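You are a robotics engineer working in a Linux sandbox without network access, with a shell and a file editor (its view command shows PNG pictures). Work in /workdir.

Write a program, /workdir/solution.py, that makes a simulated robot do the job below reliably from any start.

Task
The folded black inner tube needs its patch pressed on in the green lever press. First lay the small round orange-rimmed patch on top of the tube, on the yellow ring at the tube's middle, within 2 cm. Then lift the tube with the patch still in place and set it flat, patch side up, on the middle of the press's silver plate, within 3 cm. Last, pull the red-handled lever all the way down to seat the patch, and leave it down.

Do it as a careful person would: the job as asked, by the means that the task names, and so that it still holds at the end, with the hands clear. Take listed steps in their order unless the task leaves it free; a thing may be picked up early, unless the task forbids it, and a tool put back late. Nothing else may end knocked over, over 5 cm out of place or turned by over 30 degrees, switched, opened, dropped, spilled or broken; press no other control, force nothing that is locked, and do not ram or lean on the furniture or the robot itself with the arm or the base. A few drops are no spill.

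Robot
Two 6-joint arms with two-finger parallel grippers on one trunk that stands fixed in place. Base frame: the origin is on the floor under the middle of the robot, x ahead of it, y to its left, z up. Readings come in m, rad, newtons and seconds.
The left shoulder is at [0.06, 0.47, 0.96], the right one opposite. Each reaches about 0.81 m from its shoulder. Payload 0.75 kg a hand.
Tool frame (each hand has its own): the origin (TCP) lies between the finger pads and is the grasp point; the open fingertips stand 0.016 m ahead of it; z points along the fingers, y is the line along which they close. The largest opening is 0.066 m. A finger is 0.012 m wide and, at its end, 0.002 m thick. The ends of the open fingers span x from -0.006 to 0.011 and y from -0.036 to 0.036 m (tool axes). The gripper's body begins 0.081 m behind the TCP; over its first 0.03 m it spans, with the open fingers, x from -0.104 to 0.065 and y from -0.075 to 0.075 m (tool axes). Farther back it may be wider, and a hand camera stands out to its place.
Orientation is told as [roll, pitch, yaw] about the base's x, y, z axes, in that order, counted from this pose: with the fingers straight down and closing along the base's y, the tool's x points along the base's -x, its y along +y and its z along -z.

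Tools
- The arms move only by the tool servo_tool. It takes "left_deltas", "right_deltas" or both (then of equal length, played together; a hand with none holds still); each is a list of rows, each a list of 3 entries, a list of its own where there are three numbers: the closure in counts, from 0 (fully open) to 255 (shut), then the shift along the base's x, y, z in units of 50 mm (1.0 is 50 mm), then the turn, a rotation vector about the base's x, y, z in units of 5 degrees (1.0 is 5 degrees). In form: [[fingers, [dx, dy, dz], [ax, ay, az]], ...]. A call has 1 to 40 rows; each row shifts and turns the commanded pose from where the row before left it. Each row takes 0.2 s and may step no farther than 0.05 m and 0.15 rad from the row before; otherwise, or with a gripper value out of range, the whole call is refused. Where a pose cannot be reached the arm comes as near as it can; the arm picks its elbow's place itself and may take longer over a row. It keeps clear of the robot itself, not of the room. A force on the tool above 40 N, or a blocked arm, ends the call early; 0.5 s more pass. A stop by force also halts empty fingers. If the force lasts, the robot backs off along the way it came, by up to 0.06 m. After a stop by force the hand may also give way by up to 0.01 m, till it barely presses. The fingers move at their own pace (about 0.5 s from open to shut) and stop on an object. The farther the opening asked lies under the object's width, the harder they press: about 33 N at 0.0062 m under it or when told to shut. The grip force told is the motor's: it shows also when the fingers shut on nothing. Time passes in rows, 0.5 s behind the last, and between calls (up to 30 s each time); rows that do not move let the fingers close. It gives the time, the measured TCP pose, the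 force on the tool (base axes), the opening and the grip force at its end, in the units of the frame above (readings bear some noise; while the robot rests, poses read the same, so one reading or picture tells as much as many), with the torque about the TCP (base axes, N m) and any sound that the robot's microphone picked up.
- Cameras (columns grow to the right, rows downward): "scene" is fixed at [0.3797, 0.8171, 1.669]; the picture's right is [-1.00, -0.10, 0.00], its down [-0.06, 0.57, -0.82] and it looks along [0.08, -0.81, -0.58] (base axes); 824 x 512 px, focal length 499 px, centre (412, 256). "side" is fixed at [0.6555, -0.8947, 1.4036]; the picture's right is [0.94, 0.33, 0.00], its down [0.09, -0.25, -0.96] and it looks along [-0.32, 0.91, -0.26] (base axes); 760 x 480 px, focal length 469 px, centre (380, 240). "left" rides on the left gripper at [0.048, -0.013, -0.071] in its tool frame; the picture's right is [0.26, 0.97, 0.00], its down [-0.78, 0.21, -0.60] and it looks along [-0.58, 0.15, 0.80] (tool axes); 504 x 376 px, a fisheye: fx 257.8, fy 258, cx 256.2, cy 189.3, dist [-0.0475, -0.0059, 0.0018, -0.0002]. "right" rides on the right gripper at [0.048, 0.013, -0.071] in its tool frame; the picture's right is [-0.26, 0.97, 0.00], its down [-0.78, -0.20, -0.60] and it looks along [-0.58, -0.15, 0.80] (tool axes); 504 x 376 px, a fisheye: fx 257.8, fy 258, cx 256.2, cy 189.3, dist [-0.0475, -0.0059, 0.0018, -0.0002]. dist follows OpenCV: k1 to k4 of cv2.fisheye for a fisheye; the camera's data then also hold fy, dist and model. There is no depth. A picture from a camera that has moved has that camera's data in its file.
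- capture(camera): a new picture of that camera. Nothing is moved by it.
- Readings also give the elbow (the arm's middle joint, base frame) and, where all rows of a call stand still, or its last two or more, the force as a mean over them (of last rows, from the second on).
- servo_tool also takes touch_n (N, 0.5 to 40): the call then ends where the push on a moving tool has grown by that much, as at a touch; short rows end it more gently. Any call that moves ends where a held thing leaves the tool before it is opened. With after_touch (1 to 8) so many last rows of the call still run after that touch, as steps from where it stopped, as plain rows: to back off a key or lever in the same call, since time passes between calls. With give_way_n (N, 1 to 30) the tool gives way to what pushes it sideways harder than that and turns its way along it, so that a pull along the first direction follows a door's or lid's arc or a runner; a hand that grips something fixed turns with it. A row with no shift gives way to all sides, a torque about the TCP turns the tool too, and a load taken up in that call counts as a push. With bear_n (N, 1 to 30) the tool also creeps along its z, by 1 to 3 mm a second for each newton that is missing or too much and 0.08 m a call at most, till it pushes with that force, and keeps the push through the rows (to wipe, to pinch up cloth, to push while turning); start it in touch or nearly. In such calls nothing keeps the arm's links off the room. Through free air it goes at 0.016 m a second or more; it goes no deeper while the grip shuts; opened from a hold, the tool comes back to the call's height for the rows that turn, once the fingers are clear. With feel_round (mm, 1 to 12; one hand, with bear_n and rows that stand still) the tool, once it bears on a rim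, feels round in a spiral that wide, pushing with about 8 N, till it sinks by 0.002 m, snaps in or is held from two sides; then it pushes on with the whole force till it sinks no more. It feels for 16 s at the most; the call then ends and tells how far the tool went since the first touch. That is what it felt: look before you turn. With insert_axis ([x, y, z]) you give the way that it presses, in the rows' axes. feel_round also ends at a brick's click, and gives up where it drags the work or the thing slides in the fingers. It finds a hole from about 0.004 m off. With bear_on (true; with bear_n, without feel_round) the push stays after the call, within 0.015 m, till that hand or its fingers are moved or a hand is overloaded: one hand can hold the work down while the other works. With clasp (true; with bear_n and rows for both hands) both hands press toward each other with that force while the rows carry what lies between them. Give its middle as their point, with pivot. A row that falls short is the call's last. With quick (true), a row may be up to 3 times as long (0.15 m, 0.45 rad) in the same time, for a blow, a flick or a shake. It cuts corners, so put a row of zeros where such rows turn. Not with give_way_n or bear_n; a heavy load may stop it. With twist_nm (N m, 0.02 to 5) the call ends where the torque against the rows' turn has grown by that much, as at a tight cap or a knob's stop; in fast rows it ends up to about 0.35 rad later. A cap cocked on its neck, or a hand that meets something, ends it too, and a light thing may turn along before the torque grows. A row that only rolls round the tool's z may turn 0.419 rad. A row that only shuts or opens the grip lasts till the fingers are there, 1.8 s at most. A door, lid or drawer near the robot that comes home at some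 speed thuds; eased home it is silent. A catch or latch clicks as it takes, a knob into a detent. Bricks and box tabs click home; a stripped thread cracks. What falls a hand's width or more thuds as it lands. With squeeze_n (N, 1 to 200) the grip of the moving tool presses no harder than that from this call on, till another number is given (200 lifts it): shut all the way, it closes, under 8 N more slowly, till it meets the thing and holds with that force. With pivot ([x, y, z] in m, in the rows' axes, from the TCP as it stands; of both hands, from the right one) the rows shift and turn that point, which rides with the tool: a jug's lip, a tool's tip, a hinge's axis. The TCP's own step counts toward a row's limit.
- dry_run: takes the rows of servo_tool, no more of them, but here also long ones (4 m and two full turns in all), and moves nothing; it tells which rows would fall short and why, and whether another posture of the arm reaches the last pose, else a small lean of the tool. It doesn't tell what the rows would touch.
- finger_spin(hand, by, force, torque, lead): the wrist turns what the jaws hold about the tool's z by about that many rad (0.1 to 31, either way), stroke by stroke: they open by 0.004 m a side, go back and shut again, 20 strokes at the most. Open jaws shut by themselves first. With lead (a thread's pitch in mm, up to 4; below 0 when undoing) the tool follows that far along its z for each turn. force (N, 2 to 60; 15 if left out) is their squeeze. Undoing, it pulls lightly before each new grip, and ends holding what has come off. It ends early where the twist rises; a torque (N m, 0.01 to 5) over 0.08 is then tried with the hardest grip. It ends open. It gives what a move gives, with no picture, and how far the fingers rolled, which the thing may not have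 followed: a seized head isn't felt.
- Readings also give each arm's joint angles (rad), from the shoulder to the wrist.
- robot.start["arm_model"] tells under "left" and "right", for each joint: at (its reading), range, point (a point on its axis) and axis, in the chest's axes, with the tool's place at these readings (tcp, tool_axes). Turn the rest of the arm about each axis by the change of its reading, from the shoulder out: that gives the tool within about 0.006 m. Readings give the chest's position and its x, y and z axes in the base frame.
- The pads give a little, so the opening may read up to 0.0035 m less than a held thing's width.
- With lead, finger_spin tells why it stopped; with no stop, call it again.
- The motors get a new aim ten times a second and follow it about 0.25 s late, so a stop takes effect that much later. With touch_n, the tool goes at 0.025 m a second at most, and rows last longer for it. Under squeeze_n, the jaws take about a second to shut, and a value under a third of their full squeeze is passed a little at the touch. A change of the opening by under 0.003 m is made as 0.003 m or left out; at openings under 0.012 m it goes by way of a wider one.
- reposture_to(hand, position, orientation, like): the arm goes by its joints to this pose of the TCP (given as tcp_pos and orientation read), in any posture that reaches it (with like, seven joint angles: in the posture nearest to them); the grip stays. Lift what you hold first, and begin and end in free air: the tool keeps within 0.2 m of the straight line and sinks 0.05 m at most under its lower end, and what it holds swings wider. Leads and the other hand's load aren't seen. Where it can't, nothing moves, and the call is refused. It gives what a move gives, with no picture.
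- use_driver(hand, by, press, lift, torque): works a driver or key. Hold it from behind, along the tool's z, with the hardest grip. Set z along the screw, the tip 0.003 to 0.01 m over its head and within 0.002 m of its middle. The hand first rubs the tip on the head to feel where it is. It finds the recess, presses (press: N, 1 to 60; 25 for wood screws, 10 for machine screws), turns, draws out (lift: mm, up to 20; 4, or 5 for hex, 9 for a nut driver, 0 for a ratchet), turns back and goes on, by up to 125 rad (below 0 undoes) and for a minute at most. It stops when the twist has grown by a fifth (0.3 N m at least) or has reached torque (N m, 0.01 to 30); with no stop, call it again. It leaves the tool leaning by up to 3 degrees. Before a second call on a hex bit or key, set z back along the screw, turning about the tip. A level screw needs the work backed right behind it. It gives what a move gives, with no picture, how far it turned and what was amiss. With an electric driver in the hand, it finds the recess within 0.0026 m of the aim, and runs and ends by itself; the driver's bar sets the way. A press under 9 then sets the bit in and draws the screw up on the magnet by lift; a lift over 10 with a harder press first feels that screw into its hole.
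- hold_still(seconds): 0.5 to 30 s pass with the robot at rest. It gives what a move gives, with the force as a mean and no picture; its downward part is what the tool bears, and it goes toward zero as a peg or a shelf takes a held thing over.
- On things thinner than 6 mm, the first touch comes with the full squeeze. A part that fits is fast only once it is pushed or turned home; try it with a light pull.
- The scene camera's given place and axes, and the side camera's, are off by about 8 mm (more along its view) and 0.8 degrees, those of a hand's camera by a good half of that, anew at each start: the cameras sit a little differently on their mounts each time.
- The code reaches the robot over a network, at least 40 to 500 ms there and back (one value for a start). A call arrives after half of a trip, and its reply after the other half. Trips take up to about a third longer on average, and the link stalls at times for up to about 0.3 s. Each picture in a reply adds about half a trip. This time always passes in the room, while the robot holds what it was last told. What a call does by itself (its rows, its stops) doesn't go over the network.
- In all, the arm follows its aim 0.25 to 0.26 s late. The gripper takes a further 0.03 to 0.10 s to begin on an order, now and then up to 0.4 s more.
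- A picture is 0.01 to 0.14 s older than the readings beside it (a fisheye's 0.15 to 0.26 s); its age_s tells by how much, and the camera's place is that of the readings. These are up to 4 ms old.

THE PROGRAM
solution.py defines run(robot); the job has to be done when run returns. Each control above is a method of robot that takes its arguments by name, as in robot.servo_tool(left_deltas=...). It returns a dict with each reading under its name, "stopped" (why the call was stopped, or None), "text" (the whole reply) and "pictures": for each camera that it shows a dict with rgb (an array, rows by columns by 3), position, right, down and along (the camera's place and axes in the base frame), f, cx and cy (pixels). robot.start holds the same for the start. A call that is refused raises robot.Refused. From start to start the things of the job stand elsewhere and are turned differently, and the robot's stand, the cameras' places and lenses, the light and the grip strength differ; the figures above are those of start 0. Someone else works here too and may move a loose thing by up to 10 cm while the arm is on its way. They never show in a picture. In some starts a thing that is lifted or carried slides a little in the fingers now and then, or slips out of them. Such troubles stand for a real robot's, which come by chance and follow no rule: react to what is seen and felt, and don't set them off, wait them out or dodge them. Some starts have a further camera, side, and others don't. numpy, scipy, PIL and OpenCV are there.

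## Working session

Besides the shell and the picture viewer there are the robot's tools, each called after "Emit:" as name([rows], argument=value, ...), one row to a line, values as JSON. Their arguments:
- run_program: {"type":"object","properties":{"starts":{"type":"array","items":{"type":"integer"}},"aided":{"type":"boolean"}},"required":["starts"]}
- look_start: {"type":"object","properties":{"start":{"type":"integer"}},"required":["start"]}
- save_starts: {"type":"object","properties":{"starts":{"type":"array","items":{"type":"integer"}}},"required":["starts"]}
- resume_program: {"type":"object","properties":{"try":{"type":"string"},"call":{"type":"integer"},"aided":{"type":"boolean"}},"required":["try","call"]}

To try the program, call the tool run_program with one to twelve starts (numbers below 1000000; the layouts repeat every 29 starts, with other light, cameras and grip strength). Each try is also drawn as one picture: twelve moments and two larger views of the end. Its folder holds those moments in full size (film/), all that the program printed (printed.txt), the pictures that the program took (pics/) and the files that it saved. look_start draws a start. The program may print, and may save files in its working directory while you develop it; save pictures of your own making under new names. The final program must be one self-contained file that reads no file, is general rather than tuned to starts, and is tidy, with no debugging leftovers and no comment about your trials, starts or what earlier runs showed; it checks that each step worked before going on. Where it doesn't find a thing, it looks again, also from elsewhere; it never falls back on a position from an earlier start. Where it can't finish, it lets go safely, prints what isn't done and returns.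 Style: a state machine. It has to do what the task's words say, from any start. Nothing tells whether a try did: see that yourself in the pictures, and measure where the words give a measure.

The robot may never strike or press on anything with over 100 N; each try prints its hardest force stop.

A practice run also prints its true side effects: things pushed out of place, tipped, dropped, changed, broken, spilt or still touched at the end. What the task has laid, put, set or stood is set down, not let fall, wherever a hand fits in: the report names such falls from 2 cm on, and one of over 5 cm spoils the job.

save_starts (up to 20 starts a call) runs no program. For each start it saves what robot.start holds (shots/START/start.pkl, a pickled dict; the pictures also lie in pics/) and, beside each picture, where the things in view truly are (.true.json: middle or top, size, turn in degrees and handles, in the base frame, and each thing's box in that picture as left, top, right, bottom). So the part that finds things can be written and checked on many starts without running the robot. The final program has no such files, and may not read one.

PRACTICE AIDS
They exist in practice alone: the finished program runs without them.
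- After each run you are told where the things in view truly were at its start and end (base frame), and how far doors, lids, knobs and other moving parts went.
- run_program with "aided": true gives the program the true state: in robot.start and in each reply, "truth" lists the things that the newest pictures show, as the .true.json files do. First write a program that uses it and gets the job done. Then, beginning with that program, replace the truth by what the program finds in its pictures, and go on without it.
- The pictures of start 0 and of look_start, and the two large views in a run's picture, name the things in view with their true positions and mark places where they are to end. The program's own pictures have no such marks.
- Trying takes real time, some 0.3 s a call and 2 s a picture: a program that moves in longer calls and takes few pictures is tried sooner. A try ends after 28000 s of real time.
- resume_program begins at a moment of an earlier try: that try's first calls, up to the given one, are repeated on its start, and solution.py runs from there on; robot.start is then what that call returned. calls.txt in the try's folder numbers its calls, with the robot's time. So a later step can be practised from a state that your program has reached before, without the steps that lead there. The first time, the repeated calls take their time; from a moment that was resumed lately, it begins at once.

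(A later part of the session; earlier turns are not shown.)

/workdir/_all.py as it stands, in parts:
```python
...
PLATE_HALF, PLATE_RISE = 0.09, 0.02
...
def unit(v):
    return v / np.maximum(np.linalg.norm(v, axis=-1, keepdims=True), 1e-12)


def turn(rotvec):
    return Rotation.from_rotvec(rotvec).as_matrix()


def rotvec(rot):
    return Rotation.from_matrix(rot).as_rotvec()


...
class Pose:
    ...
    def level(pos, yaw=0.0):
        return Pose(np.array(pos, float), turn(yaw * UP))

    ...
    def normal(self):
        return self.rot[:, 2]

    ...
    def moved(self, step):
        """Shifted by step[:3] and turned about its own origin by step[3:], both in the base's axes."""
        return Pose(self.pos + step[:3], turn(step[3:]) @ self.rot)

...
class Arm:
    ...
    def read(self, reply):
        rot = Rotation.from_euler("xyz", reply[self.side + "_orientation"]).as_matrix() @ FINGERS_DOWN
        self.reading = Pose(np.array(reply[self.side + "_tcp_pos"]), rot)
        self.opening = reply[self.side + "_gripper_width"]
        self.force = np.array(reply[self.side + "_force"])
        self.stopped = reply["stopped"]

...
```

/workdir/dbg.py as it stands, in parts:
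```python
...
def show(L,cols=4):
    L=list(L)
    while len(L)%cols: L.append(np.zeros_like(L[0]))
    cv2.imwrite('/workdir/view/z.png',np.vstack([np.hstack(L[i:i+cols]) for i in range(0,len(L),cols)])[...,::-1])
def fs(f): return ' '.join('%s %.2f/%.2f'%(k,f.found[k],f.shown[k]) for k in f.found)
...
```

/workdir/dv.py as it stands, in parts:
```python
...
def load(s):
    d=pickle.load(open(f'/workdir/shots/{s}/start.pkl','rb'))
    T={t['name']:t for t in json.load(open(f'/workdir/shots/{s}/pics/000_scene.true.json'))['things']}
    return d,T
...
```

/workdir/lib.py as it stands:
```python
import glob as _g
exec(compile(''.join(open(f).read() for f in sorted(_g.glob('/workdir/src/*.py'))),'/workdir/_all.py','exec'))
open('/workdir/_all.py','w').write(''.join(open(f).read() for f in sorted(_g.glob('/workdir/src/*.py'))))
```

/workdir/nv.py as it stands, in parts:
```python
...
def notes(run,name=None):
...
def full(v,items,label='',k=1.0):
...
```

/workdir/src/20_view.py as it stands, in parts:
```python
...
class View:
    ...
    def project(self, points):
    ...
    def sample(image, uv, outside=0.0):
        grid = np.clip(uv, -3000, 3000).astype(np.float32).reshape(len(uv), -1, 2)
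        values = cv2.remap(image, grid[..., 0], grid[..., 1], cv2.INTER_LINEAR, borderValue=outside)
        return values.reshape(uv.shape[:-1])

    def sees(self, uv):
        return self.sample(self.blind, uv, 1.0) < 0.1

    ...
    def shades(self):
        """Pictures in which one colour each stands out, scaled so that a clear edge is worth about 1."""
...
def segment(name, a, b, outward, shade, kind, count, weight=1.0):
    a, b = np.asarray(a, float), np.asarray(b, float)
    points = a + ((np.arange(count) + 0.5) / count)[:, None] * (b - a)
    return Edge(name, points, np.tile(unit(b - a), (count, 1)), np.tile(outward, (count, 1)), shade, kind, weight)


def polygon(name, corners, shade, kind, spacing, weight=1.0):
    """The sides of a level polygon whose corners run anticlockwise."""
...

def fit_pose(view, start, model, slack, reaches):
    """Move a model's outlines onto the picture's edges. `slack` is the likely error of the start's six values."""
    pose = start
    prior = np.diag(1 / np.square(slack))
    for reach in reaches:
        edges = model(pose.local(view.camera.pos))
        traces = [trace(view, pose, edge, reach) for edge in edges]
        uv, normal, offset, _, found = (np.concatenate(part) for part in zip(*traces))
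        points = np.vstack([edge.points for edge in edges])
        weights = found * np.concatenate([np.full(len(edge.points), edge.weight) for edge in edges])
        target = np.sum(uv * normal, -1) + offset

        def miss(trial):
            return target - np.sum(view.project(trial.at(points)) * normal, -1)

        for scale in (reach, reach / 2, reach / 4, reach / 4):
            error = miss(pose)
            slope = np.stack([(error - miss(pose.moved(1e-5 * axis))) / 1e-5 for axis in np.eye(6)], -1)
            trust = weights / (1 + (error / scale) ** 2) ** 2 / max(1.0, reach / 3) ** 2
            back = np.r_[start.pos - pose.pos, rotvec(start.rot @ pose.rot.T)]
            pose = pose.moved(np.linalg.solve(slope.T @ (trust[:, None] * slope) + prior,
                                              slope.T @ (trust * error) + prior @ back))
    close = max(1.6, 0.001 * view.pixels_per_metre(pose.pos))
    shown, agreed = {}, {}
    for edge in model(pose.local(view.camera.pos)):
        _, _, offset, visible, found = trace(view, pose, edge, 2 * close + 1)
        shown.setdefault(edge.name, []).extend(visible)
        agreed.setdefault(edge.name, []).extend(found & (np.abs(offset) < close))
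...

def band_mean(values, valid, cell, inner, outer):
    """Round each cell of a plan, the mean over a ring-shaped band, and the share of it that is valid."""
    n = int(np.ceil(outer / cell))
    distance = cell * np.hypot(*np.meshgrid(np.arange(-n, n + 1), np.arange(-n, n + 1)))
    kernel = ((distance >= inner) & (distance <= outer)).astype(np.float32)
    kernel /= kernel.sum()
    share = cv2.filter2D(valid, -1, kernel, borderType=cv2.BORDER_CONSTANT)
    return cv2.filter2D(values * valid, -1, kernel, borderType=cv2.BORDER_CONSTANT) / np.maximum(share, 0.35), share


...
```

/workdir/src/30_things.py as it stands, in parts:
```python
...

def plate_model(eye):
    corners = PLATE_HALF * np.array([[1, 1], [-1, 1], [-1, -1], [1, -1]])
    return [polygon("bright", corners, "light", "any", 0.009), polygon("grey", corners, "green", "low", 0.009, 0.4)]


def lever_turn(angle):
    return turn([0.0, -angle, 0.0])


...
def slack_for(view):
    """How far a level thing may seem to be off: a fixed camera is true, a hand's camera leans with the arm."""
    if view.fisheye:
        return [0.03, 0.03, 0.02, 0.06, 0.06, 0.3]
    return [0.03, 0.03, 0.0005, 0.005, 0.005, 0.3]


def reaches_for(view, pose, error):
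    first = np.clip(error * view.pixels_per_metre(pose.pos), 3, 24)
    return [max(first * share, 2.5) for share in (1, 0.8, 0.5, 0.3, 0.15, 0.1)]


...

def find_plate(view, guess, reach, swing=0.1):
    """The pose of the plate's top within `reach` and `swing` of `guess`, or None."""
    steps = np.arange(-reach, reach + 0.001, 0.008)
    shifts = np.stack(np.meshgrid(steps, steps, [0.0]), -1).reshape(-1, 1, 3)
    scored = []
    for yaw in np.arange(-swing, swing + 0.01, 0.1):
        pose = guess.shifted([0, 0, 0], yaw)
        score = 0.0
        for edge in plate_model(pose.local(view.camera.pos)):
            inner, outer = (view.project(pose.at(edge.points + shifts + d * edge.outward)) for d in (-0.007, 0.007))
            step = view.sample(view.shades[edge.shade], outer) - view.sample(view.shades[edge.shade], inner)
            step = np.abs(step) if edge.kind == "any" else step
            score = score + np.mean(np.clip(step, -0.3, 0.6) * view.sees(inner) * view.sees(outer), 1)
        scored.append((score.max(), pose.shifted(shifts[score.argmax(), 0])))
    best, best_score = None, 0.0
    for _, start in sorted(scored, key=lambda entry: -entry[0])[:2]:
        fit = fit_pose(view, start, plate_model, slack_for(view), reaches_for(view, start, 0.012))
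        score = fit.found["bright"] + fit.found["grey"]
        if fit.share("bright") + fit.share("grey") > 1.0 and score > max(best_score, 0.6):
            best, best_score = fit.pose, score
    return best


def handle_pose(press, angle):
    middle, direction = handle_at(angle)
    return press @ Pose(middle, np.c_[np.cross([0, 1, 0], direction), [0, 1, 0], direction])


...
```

View /workdir/view/z.png

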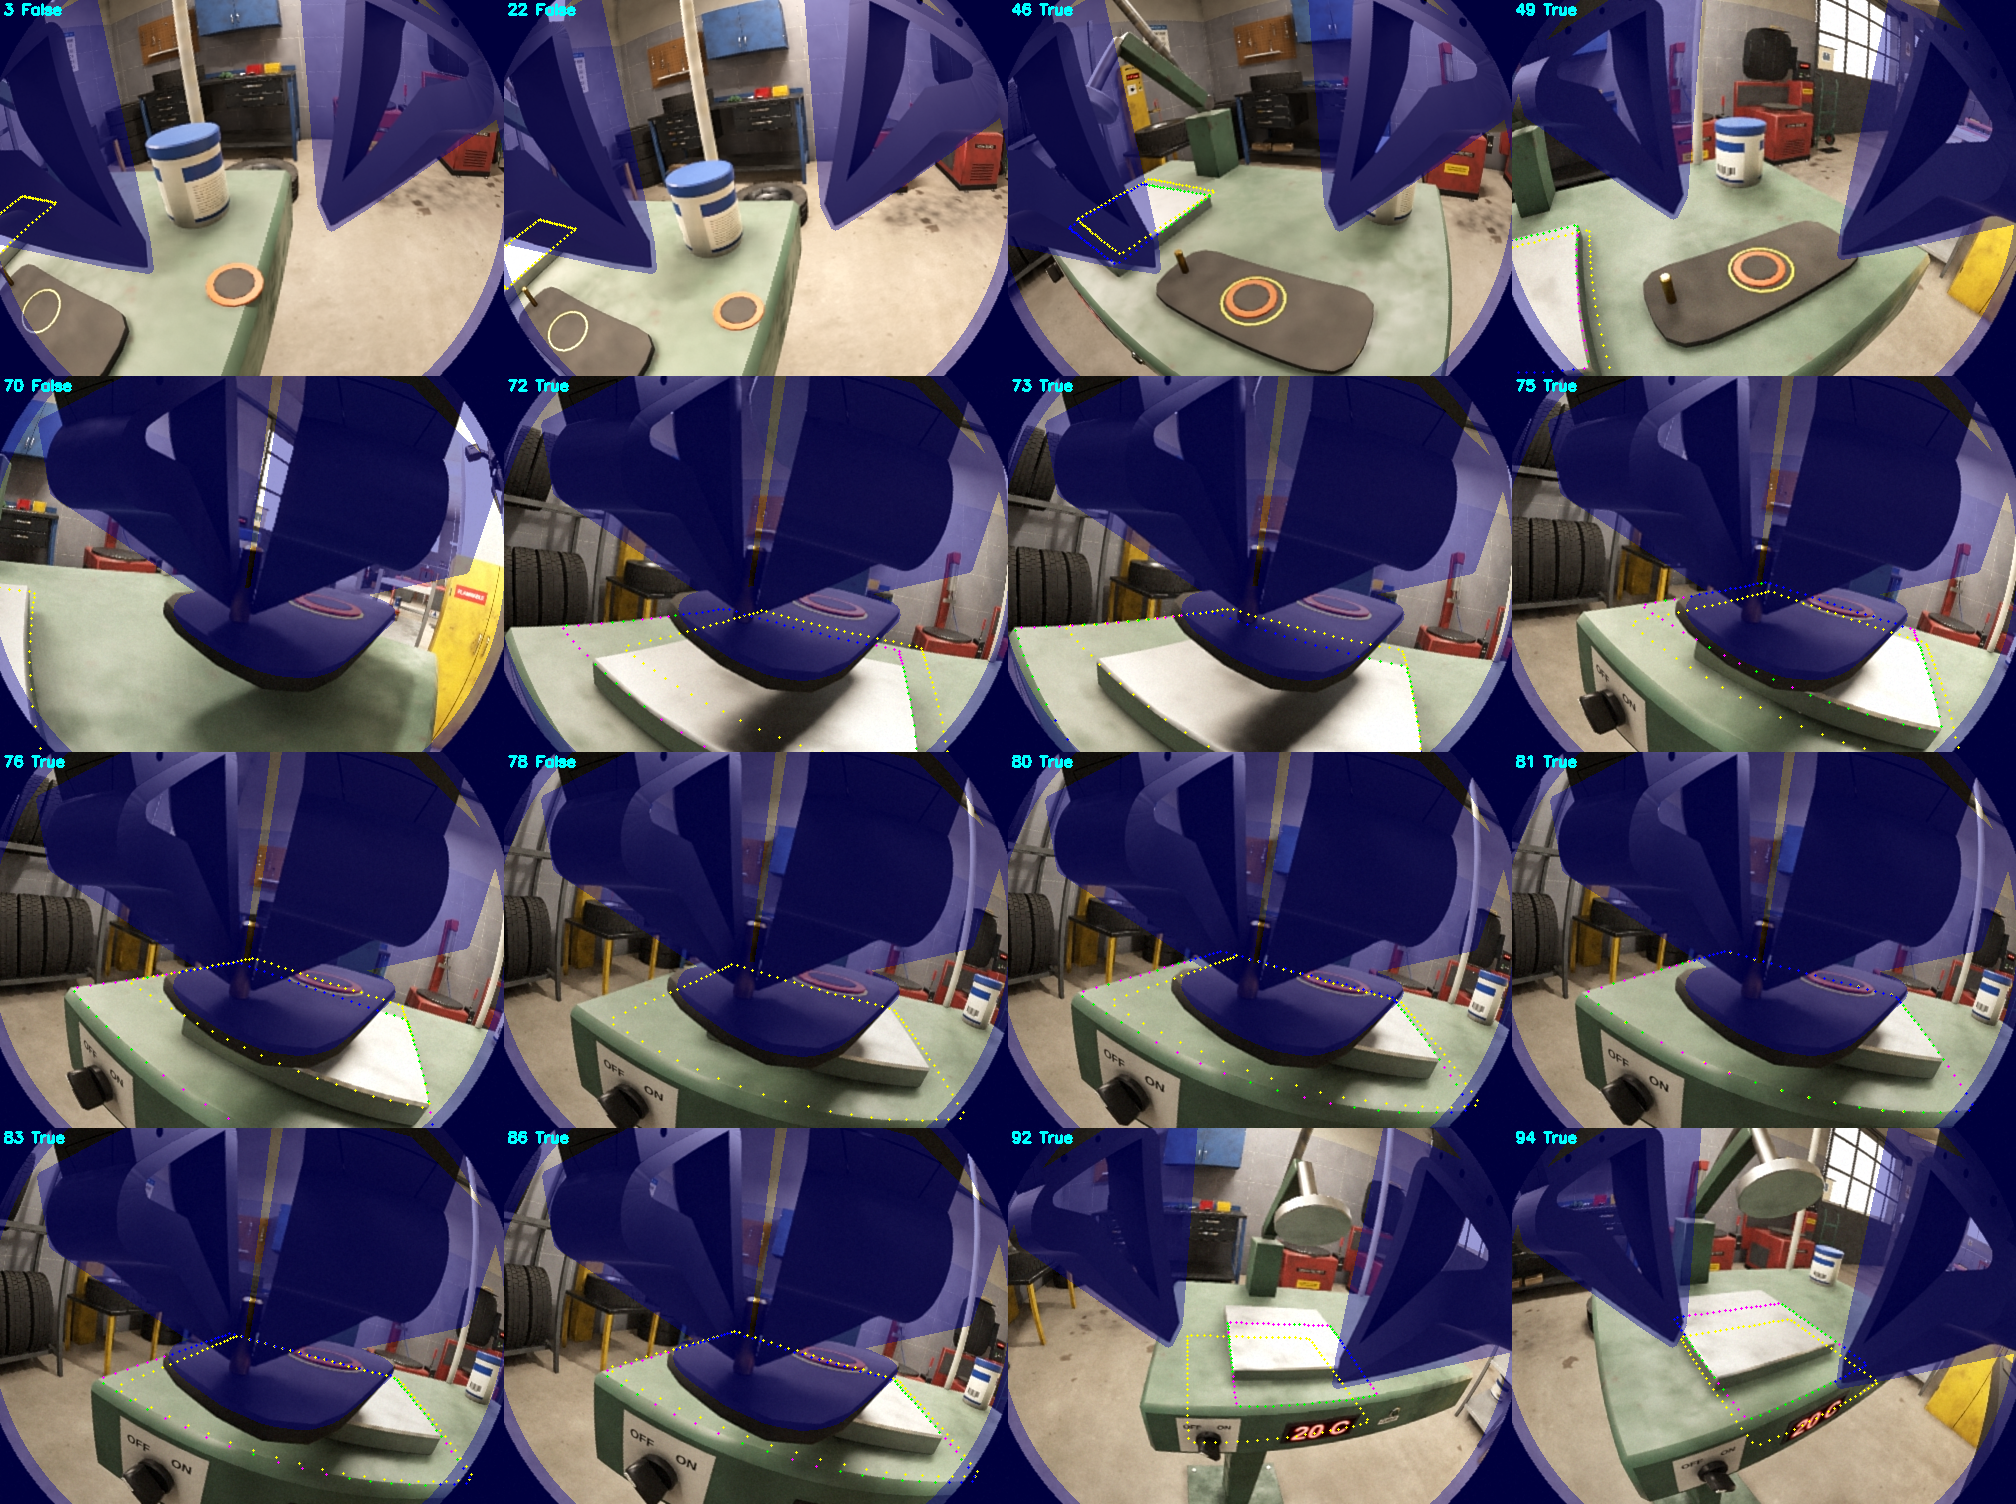

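```bash
cd /workdir && cat > g1.py <<'E'
from dbg import *
import glob
from PIL import Image
fs_=['runs/009_start0/pics/088_left.png','runs/009_start0/pics/126_right.png','runs/009_start0/pics/091_left.png']
for d in ['003_start4','004_start13','005_start17','006_start14','007_start12','008_start2','008_start3','008_start7']:
    f=sorted(glob.glob(f'runs/{d}/pics/*_left.png')); print(d,len(f)); 
    if len(f)>1: fs_.append(f[1])
    else: fs_.append(sorted(glob.glob(f'runs/{d}/pics/*_right.png'))[1])
fs_.append(sorted(glob.glob(f'runs/006_start14/pics/*_left.png'))[-3])
L=[]
for f in fs_:
    im=np.asarray(Image.open(f).convert('RGB')).astype(np.float32)[::-1,::-1]
    r,g,b=cv2.GaussianBlur(im,(0,0),1.5).transpose(2,0,1); t=r+g+b+45
    G=(2*g-r-b)/t
    c=cv2.applyColorMap(np.clip((G+.05)/.2*255,0,255).astype(np.uint8),cv2.COLORMAP_JET)[...,::-1]
    L+= [cv2.resize(im.astype(np.uint8),None,fx=.66,fy=.66),cv2.resize(c,None,fx=.66,fy=.66)]
show(L,6)
E
python3 g1.py
```

```text
003_start4 1
004_start13 19
005_start17 1
006_start14 28
007_start12 7
008_start2 12
008_start3 14
008_start7 12
```

View /workdir/view/z.png

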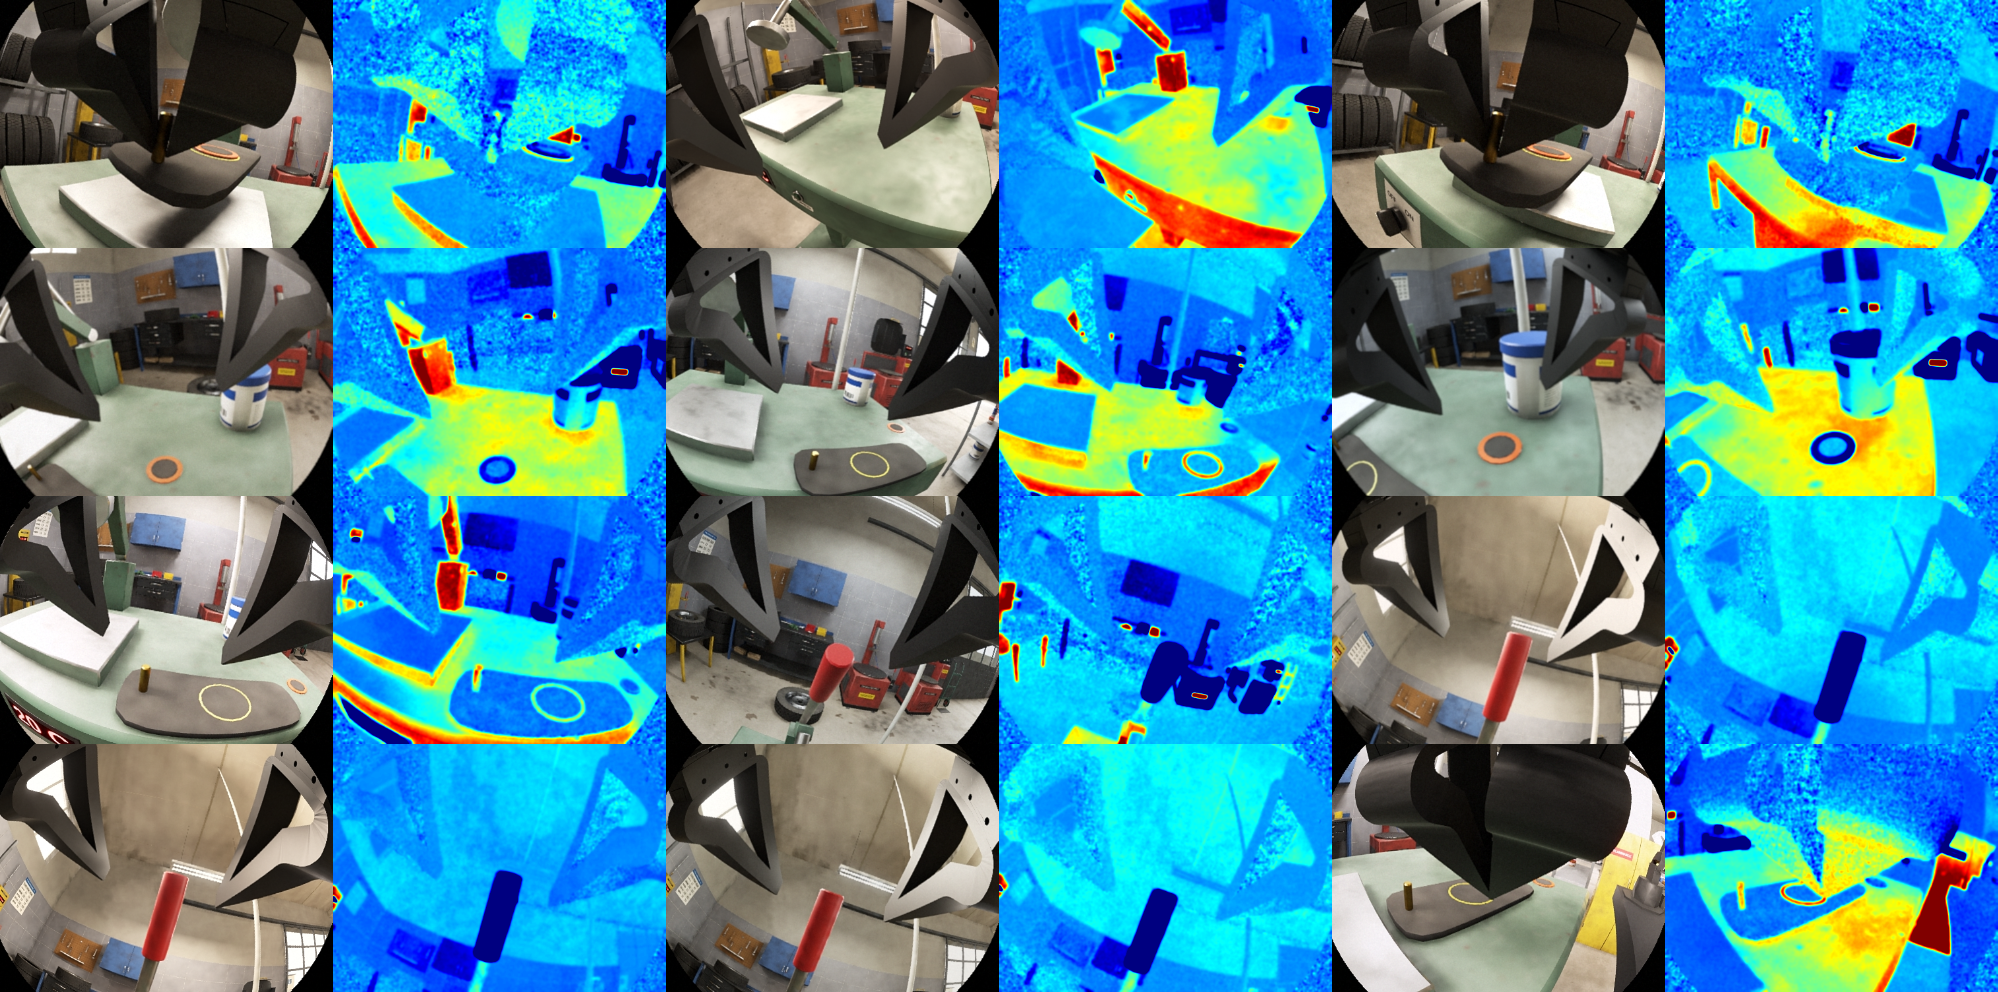

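```bash
cd /workdir && cp -r src src_v1 && python3 - <<'E'
import re
p='src/20_view.py'; s=open(p).read()
s=s.replace('''def fit_pose(view, start, model, slack, reaches):
    """Move a model's outlines onto the picture's edges. `slack` is the likely error of the start's six values."""
    pose = start
''','''def fit_pose(view, start, model, slack, reaches, likely=None):
    """Move a model's outlines from `start` onto the picture's edges.
    `slack` is how far each of the six values may be off the `likely` pose, which is the start if left out."""
    pose, likely = start, likely or start
''')
s=s.replace("back = np.r_[start.pos - pose.pos, rotvec(start.rot @ pose.rot.T)]","back = np.r_[likely.pos - pose.pos, rotvec(likely.rot @ pose.rot.T)]")
s=s.replace('''def band_mean(''','''def island_pose(view, guess, shade, outline, spread):
    """By a random search round `guess`, the pose with least of a shade inside an outline and most around it."""
    depths = np.array([0.004, 0.012, 0.025])[:, None, None]
    points = np.vstack([*(outline.points - depths * outline.outward), *(outline.points + depths * outline.outward)])

    def score(steps):
        uv = view.project(guess.pos + steps[:, None, :3] + points @ (turn(steps[:, 3:]) @ guess.rot).transpose(0, 2, 1))
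        (inner, outer), clear = np.hsplit(view.sample(view.shades[shade], uv), 2), np.hsplit(view.sees(uv), 2)
        contrast = np.mean(np.clip(outer - inner, -0.8, 0.8) * clear[0] * clear[1], 1)
        return contrast - 0.002 * np.sum((steps / spread) ** 2, 1)

    random = np.random.default_rng(0)
    steps = random.normal(size=(2000, 6)) * spread
    for _ in range(8):
        best = steps[np.argsort(-score(steps))[:24]]
        a, b, c = best[random.integers(len(best), size=(3, 300))]
        steps = np.vstack([best, a + 0.5 * (b - c) + 0.04 * random.normal(size=a.shape) * spread])
    return guess.moved(best[0])


def band_mean(''')
open(p,'w').write(s)
p='src/30_things.py'; s=open(p).read()
a=s.index('def plate_model'); b=s.index('def lever_turn')
s=s[:a]+'''PLATE_CORNERS = PLATE_HALF * np.array([[1, 1, 0], [-1, 1, 0], [-1, -1, 0], [1, -1, 0]])
PLATE_OUTLINE = polygon("outline", PLATE_CORNERS[:, :2], "light", "any", 0.012)
PLATE_SIDES = [segment(name, a, b, unit(a + b), "green", "low", 20, 0.5)
               for name, a, b in zip(("left", "front", "right", "back"), PLATE_CORNERS, np.roll(PLATE_CORNERS, -1, 0))]


def plate_model(eye):
    """The plate's top is the one thing on the press that is not green."""
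    return [PLATE_OUTLINE, *PLATE_SIDES]


'''+s[b:]
a=s.index('def find_plate'); b=s.index('def handle_pose')
s=s[:a]+'''def find_plate(view, guess, reach, swing=0.08):
    """The pose of the plate's top within about `reach` and `swing` of `guess`, or None."""
    spread = np.array([reach, reach, *slack_for(view)[2:5], swing]) / 2
    start = island_pose(view, guess, "green", PLATE_OUTLINE, spread)
    fit = fit_pose(view, start, plate_model, spread, reaches_for(view, start, 0.004), guess)
    LAST[0]=fit,start
    left, front, right, back = (fit.found[side.name] for side in PLATE_SIDES)
    shown = sum(fit.shown[side.name] for side in PLATE_SIDES)
    if min(left + right, front + back) > 0.3 and left + front + right + back > 0.6 * shown:
        return fit.pose
    return None


LAST=[None]
'''+s[b:]
open(p,'w').write(s)
E
cat > t_plate.py <<'E'
from nv import *
import time
ims=[]; run=sys.argv[1]; lo,hi=int(sys.argv[2]),int(sys.argv[3]); first=None; seen=set()
for n in notes(run,'press'):
    v=n['view']
    if not v.fisheye or not lo<=n['idx']<=hi: continue
    t=n['T']['vulcaniser plate']; top=np.array(t.get('top') or t['centre']); top[2]=.9
    g=Pose.level(top+([.015,.02,0] if n['cam']=='left' else [-.01,0,0])) if len(sys.argv)>4 else n['guess']
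    t0=time.time(); r=find_plate(v,g,.06); fit,start=LAST[0]
    print(n['idx'],n['cam'],r is not None,np.round((fit.pose.pos-top)*1e3),np.round(np.degrees(rotvec(fit.pose.rot)),1),fs(fit),'%.2f'%(time.time()-t0))
    ims.append(full(v,[(start,plate_model,(255,255,0)),(fit.pose,plate_model,None)],'%d %s'%(n['idx'],r is not None)))
show(ims[:20],5)
E
python3 t_plate.py 009 40 200 x
```

```text
46 right True [-11.   1.   0.] [-0.5 -0.6  1.3] outline 0.37/0.38 left 0.00/0.00 front 0.00/0.00 right 0.60/0.60 back 0.95/0.95 0.16
49 left True [ 5. 19. -0.] [-0.2 -0.8  3.1] outline 0.40/0.40 left 0.00/0.00 front 0.00/0.05 right 0.75/1.00 back 0.55/0.55 0.11
70 left False [13. 23. -1.] [-0.2 -0.4  5.1] outline 0.17/0.20 left 0.00/0.00 front 0.00/0.00 right 0.45/0.70 back 0.15/0.15 0.11
72 left True [-13.  31. -14.] [-0.3  2.8  5.3] outline 0.53/0.55 left 0.50/0.55 front 0.50/0.50 right 0.75/0.80 back 0.25/0.25 0.13
73 left True [ -3.  35. -19.] [-0.   0.1  5.1] outline 0.50/0.55 left 0.60/0.60 front 0.50/0.50 right 0.80/0.80 back 0.25/0.25 0.12
75 left True [-18.  40. -11.] [-1.2  1.7  4.2] outline 0.40/0.57 left 0.00/0.10 front 0.60/0.95 right 1.00/1.00 back 0.20/0.20 0.13
76 left True [-19.  40. -16.] [-1.1  2.   4.4] outline 0.42/0.57 left 0.00/0.10 front 0.70/1.00 right 1.00/1.00 back 0.20/0.20 0.13
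78 left True [-16.  44. -11.] [-1.7  1.1  3.4] outline 0.28/0.37 left 0.05/0.05 front 0.50/0.50 right 0.85/0.85 back 0.00/0.00 0.13
80 left False [-12.  41. -10.] [0.2 1.7 2. ] outline 0.27/0.32 left 0.00/0.00 front 0.20/0.40 right 0.90/0.90 back 0.00/0.00 0.13
81 left True [-22.  52. -13.] [-1.5  1.4  3.4] outline 0.27/0.32 left 0.00/0.05 front 0.35/0.40 right 0.75/0.75 back 0.00/0.00 0.12
83 left True [-19.  52. -14.] [-0.8  1.7  3. ] outline 0.33/0.37 left 0.00/0.00 front 0.45/0.45 right 1.00/1.00 back 0.00/0.00 0.11
86 left False [-18.  53. -16.] [-0.4  1.7  2.4] outline 0.35/0.37 left 0.00/0.00 front 0.30/0.45 right 1.00/1.00 back 0.00/0.00 0.12
92 left True [16. 24. -3.] [-1.2 -2.7  3.6] outline 0.82/0.82 left 1.00/1.00 front 0.75/0.75 right 0.55/0.55 back 1.00/1.00 0.10
94 left True [18. 38. 18.] [ 0.7 -2.1  4.1] outline 0.78/0.80 left 0.45/0.45 front 0.85/1.00 right 1.00/1.00 back 0.75/0.75 0.10
96 left True [-28.  26. -27.] [-1.7  3.9  3.5] outline 0.78/0.78 left 1.00/1.00 front 1.00/1.00 right 0.40/0.40 back 0.70/0.70 0.13
98 left True [-44.  32. -45.] [0.6 5.8 3.5] outline 0.90/0.90 left 1.00/1.00 front 1.00/1.00 right 0.95/1.00 back 0.60/0.60 0.16
102 left True [-34.  38.  -6.] [1.7 2.2 3.4] outline 0.57/0.60 left 0.65/0.65 front 0.65/0.70 right 0.50/0.50 back 0.45/0.45 0.19
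105 right True [-19.  -2.   5.] [-0.1 -0.5  2. ] outline 0.58/0.80 left 0.75/0.75 front 0.50/0.50 right 0.95/1.00 back 1.00/1.00 0.13
107 right False [-15. -42. -10.] [ 0.2 -0.5  1.5] outline 0.23/0.23 left 0.00/0.00 front 0.75/0.75 right 0.20/0.20 back 0.00/0.00 0.14
110 left False [ 5. 25. -2.] [ 0.  -0.9  2.2] outline 0.13/0.18 left 0.00/0.00 front 0.00/0.00 right 0.55/0.60 back 0.15/0.15 0.12
112 left True [ 7. 32.  1.] [-0.9 -1.9  4.3] outline 0.77/0.77 left 0.70/0.70 front 1.00/1.00 right 1.00/1.00 back 0.40/0.40 0.13
115 right True [-10. -12.  -8.] [-1.9 -2.   1.9] outline 0.82/0.85 left 0.80/0.80 front 0.55/0.60 right 0.95/1.00 back 1.00/1.00 0.15
117 right True [  0. -35. -26.] [-4.1 -1.3  1.4] outline 0.43/0.43 left 0.30/0.30 front 0.80/1.00 right 0.50/0.50 back 0.00/0.00 0.14
120 left True [-27.  26.  -1.] [1.4 2.4 3.3] outline 0.57/0.60 left 0.50/0.50 front 0.45/0.45 right 0.85/0.85 back 0.70/0.70 0.11
122 left True [23. 21. 17.] [-1.8 -3.3  3.9] outline 0.58/0.65 left 0.95/1.00 front 0.40/0.40 right 0.20/0.20 back 1.00/1.00 0.12
```

View /workdir/view/z.png

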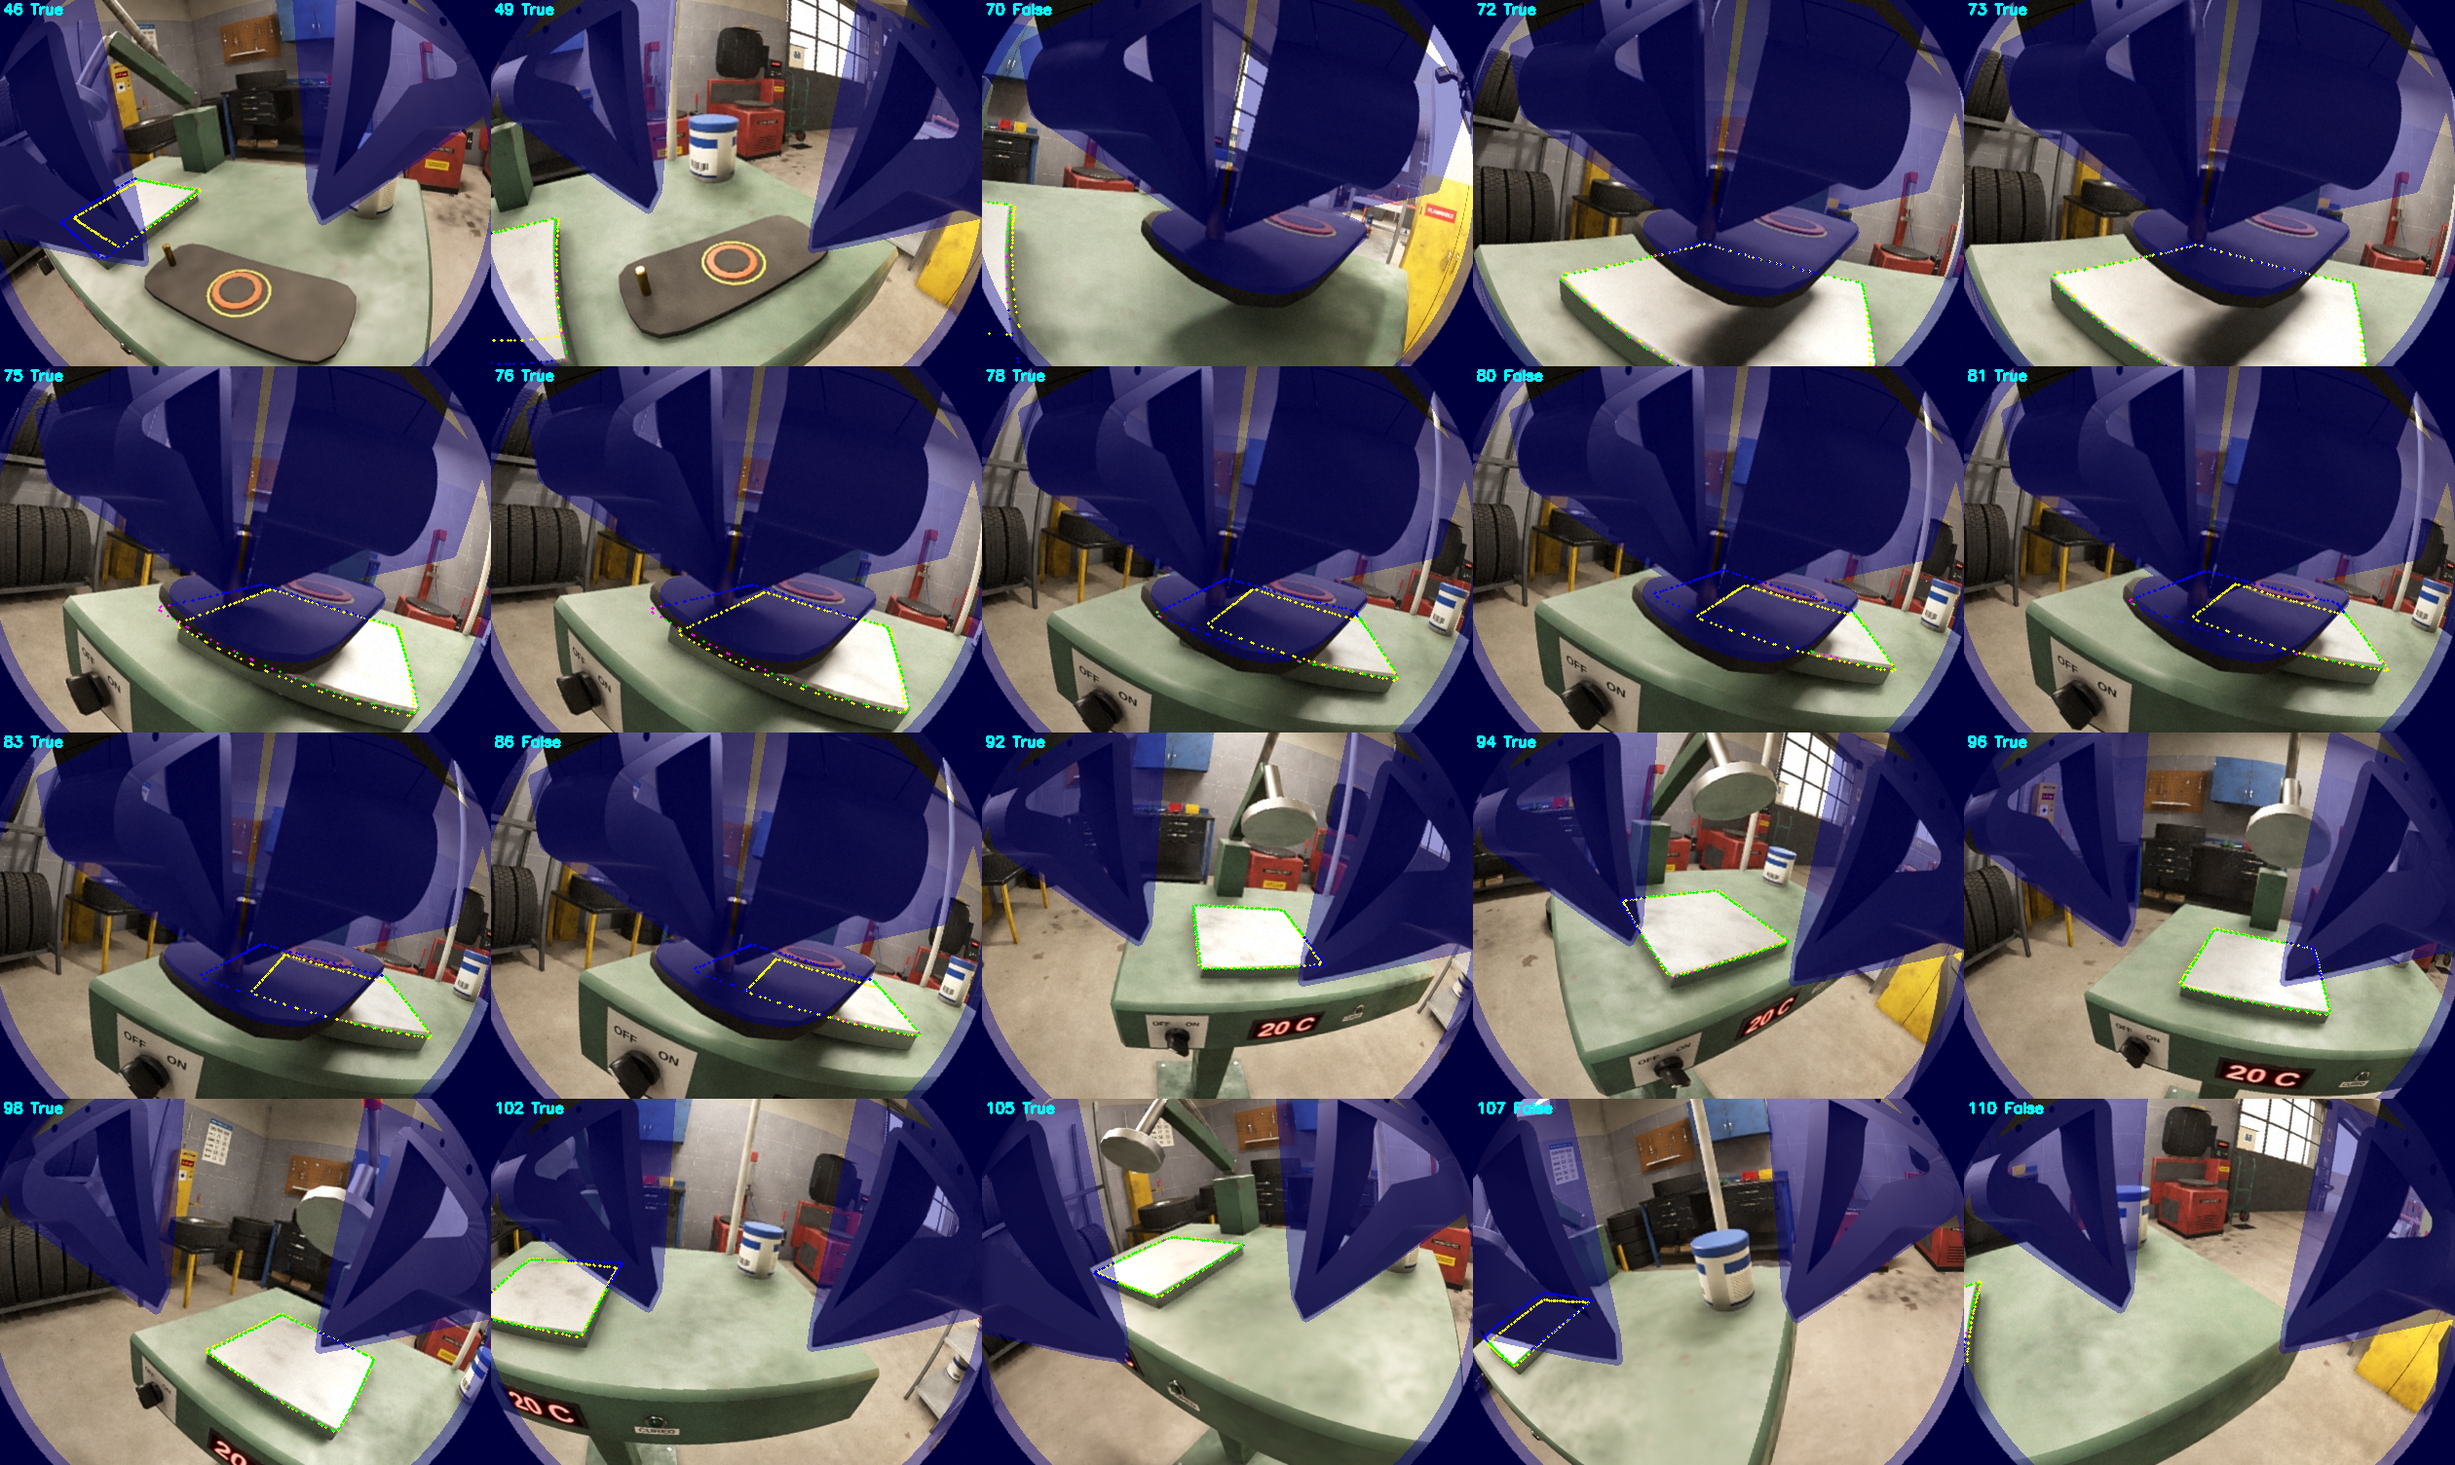

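```bash
cd /workdir && cat d7.py; python3 - <<'E'
import pickle,numpy as np
L=pickle.load(open('/workdir/runs/009_start0/log.pkl','rb'))
m=L[0][2]['arm_model']['left']
for k,v in m.items(): print(k,np.round(np.array(v),4).tolist())
print([k for k in L[2][2].keys()])
E
cat runs/009_start0/calls.txt | head -20
```

```text
from dbg import *
import sys
def jac(model,q):
    R=np.eye(3);t=np.zeros(3);A=[];P=[]
    for i in range(7):
        if i==2: continue
        a=R@np.array(model['axis'][i]);p=R@np.array(model['point'][i])+t
        A.append(a);P.append(p)
        Q=turn(unit(a)*(q[i]-model['at'][i])); R=Q@R; t=Q@(t-p)+p
    tcp=R@np.array(model['tcp'])+t
    return np.array([np.r_[np.cross(a,tcp-p),a] for a,p in zip(A,P)]).T,tcp
if __name__=='__main__':
  L=pickle.load(open(sys.argv[1]+'/log.pkl','rb')); h=sys.argv[2]
  M=L[0][2]['arm_model'][h]
  c=toolpose(L[0][2],h); q0=np.delete(L[0][2][h+'_joint angles'],2); qc0=q0
  for i,(n,k,r) in enumerate(L):
    if n=='capture' or i==0: continue
    for row in k.get(h+'_deltas',[]): c=c.moved(np.r_[np.array(row[1])*.05,np.radians(np.array(row[2])*5)])
    m=toolpose(r,h)
    if r['stopped']: print(r['stopped']); c=m
    J,tcp=jac(M,r[h+'_joint angles']); e=np.linalg.solve(J,np.r_[m.pos-c.pos,rotvec(m.rot@c.rot.T)])
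    q=np.delete(r[h+'_joint angles'],2); qc=q-e
    print('%3d'%i,n[:4],'dcmd',' '.join('%6.0f'%x for x in (qc-qc0)*1e3),'| dq',' '.join('%6.0f'%x for x in (q-q0)*1e3),'| err',' '.join('%5.0f'%x for x in e*1e3),'| z %.3f'%m.pos[2]); q0=q;qc0=qc
at [0.0026, -0.3353, 0.0, 1.5837, -0.0019, 1.9001, 0.0028]
range [[-3.0543, 3.0543], [-1.8151, 1.2217], [0.0, 0.0], [0.0349, 3.1067], [-3.0543, 3.0543], [-1.8326, 2.1991], [-3.0543, 3.0543]]
point [[0.06, 0.47, -0.0481], [0.06, 0.47, 0.0], [0.06, 0.47, 0.0], [0.0175, 0.4701, 0.3029], [0.2072, 0.4696, 0.3663], [0.3021, 0.4694, 0.3979], [0.3013, 0.4696, 0.2932]]
axis [[0.0, 0.0, -1.0], [0.0025, 1.0, 0.0], [0.0, 0.0, 0.0], [0.0025, 1.0, 0.0], [-0.9485, 0.0024, -0.3168], [0.0019, 1.0, 0.0018], [0.007, -0.0018, 1.0]]
1 0.2 s capture
2 5.8 s servo_tool
3 6.0 s capture
4 8.2 s servo_tool
5 8.4 s capture
6 9.5 s servo_tool
7 10.8 s servo_tool
8 11.0 s capture
9 12.4 s servo_tool
10 12.6 s capture
11 14.1 s servo_tool
12 14.3 s capture
13 15.6 s servo_tool
14 15.8 s capture
15 18.1 s servo_tool
16 20.0 s servo_tool
17 21.3 s servo_tool
18 22.6 s servo_tool
19 24.1 s servo_tool
20 25.2 s servo_toolTraceback (most recent call last):
    return bound(*args, **kwds)
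numpy._core._exceptions._UFuncOutputCastingError: Cannot cast ufunc 'multiply' output from dtype('float64') to dtype('bool') with casting rule 'same_kind'

During handling of the above exception, another exception occurred:

Traceback (most recent call last):
  File "<stdin>", line 4, in <module>
numpy._core._exceptions._UFuncOutputCastingError: Cannot cast ufunc 'multiply' output from dtype('float64') to dtype('bool') with casting rule 'same_kind'
```

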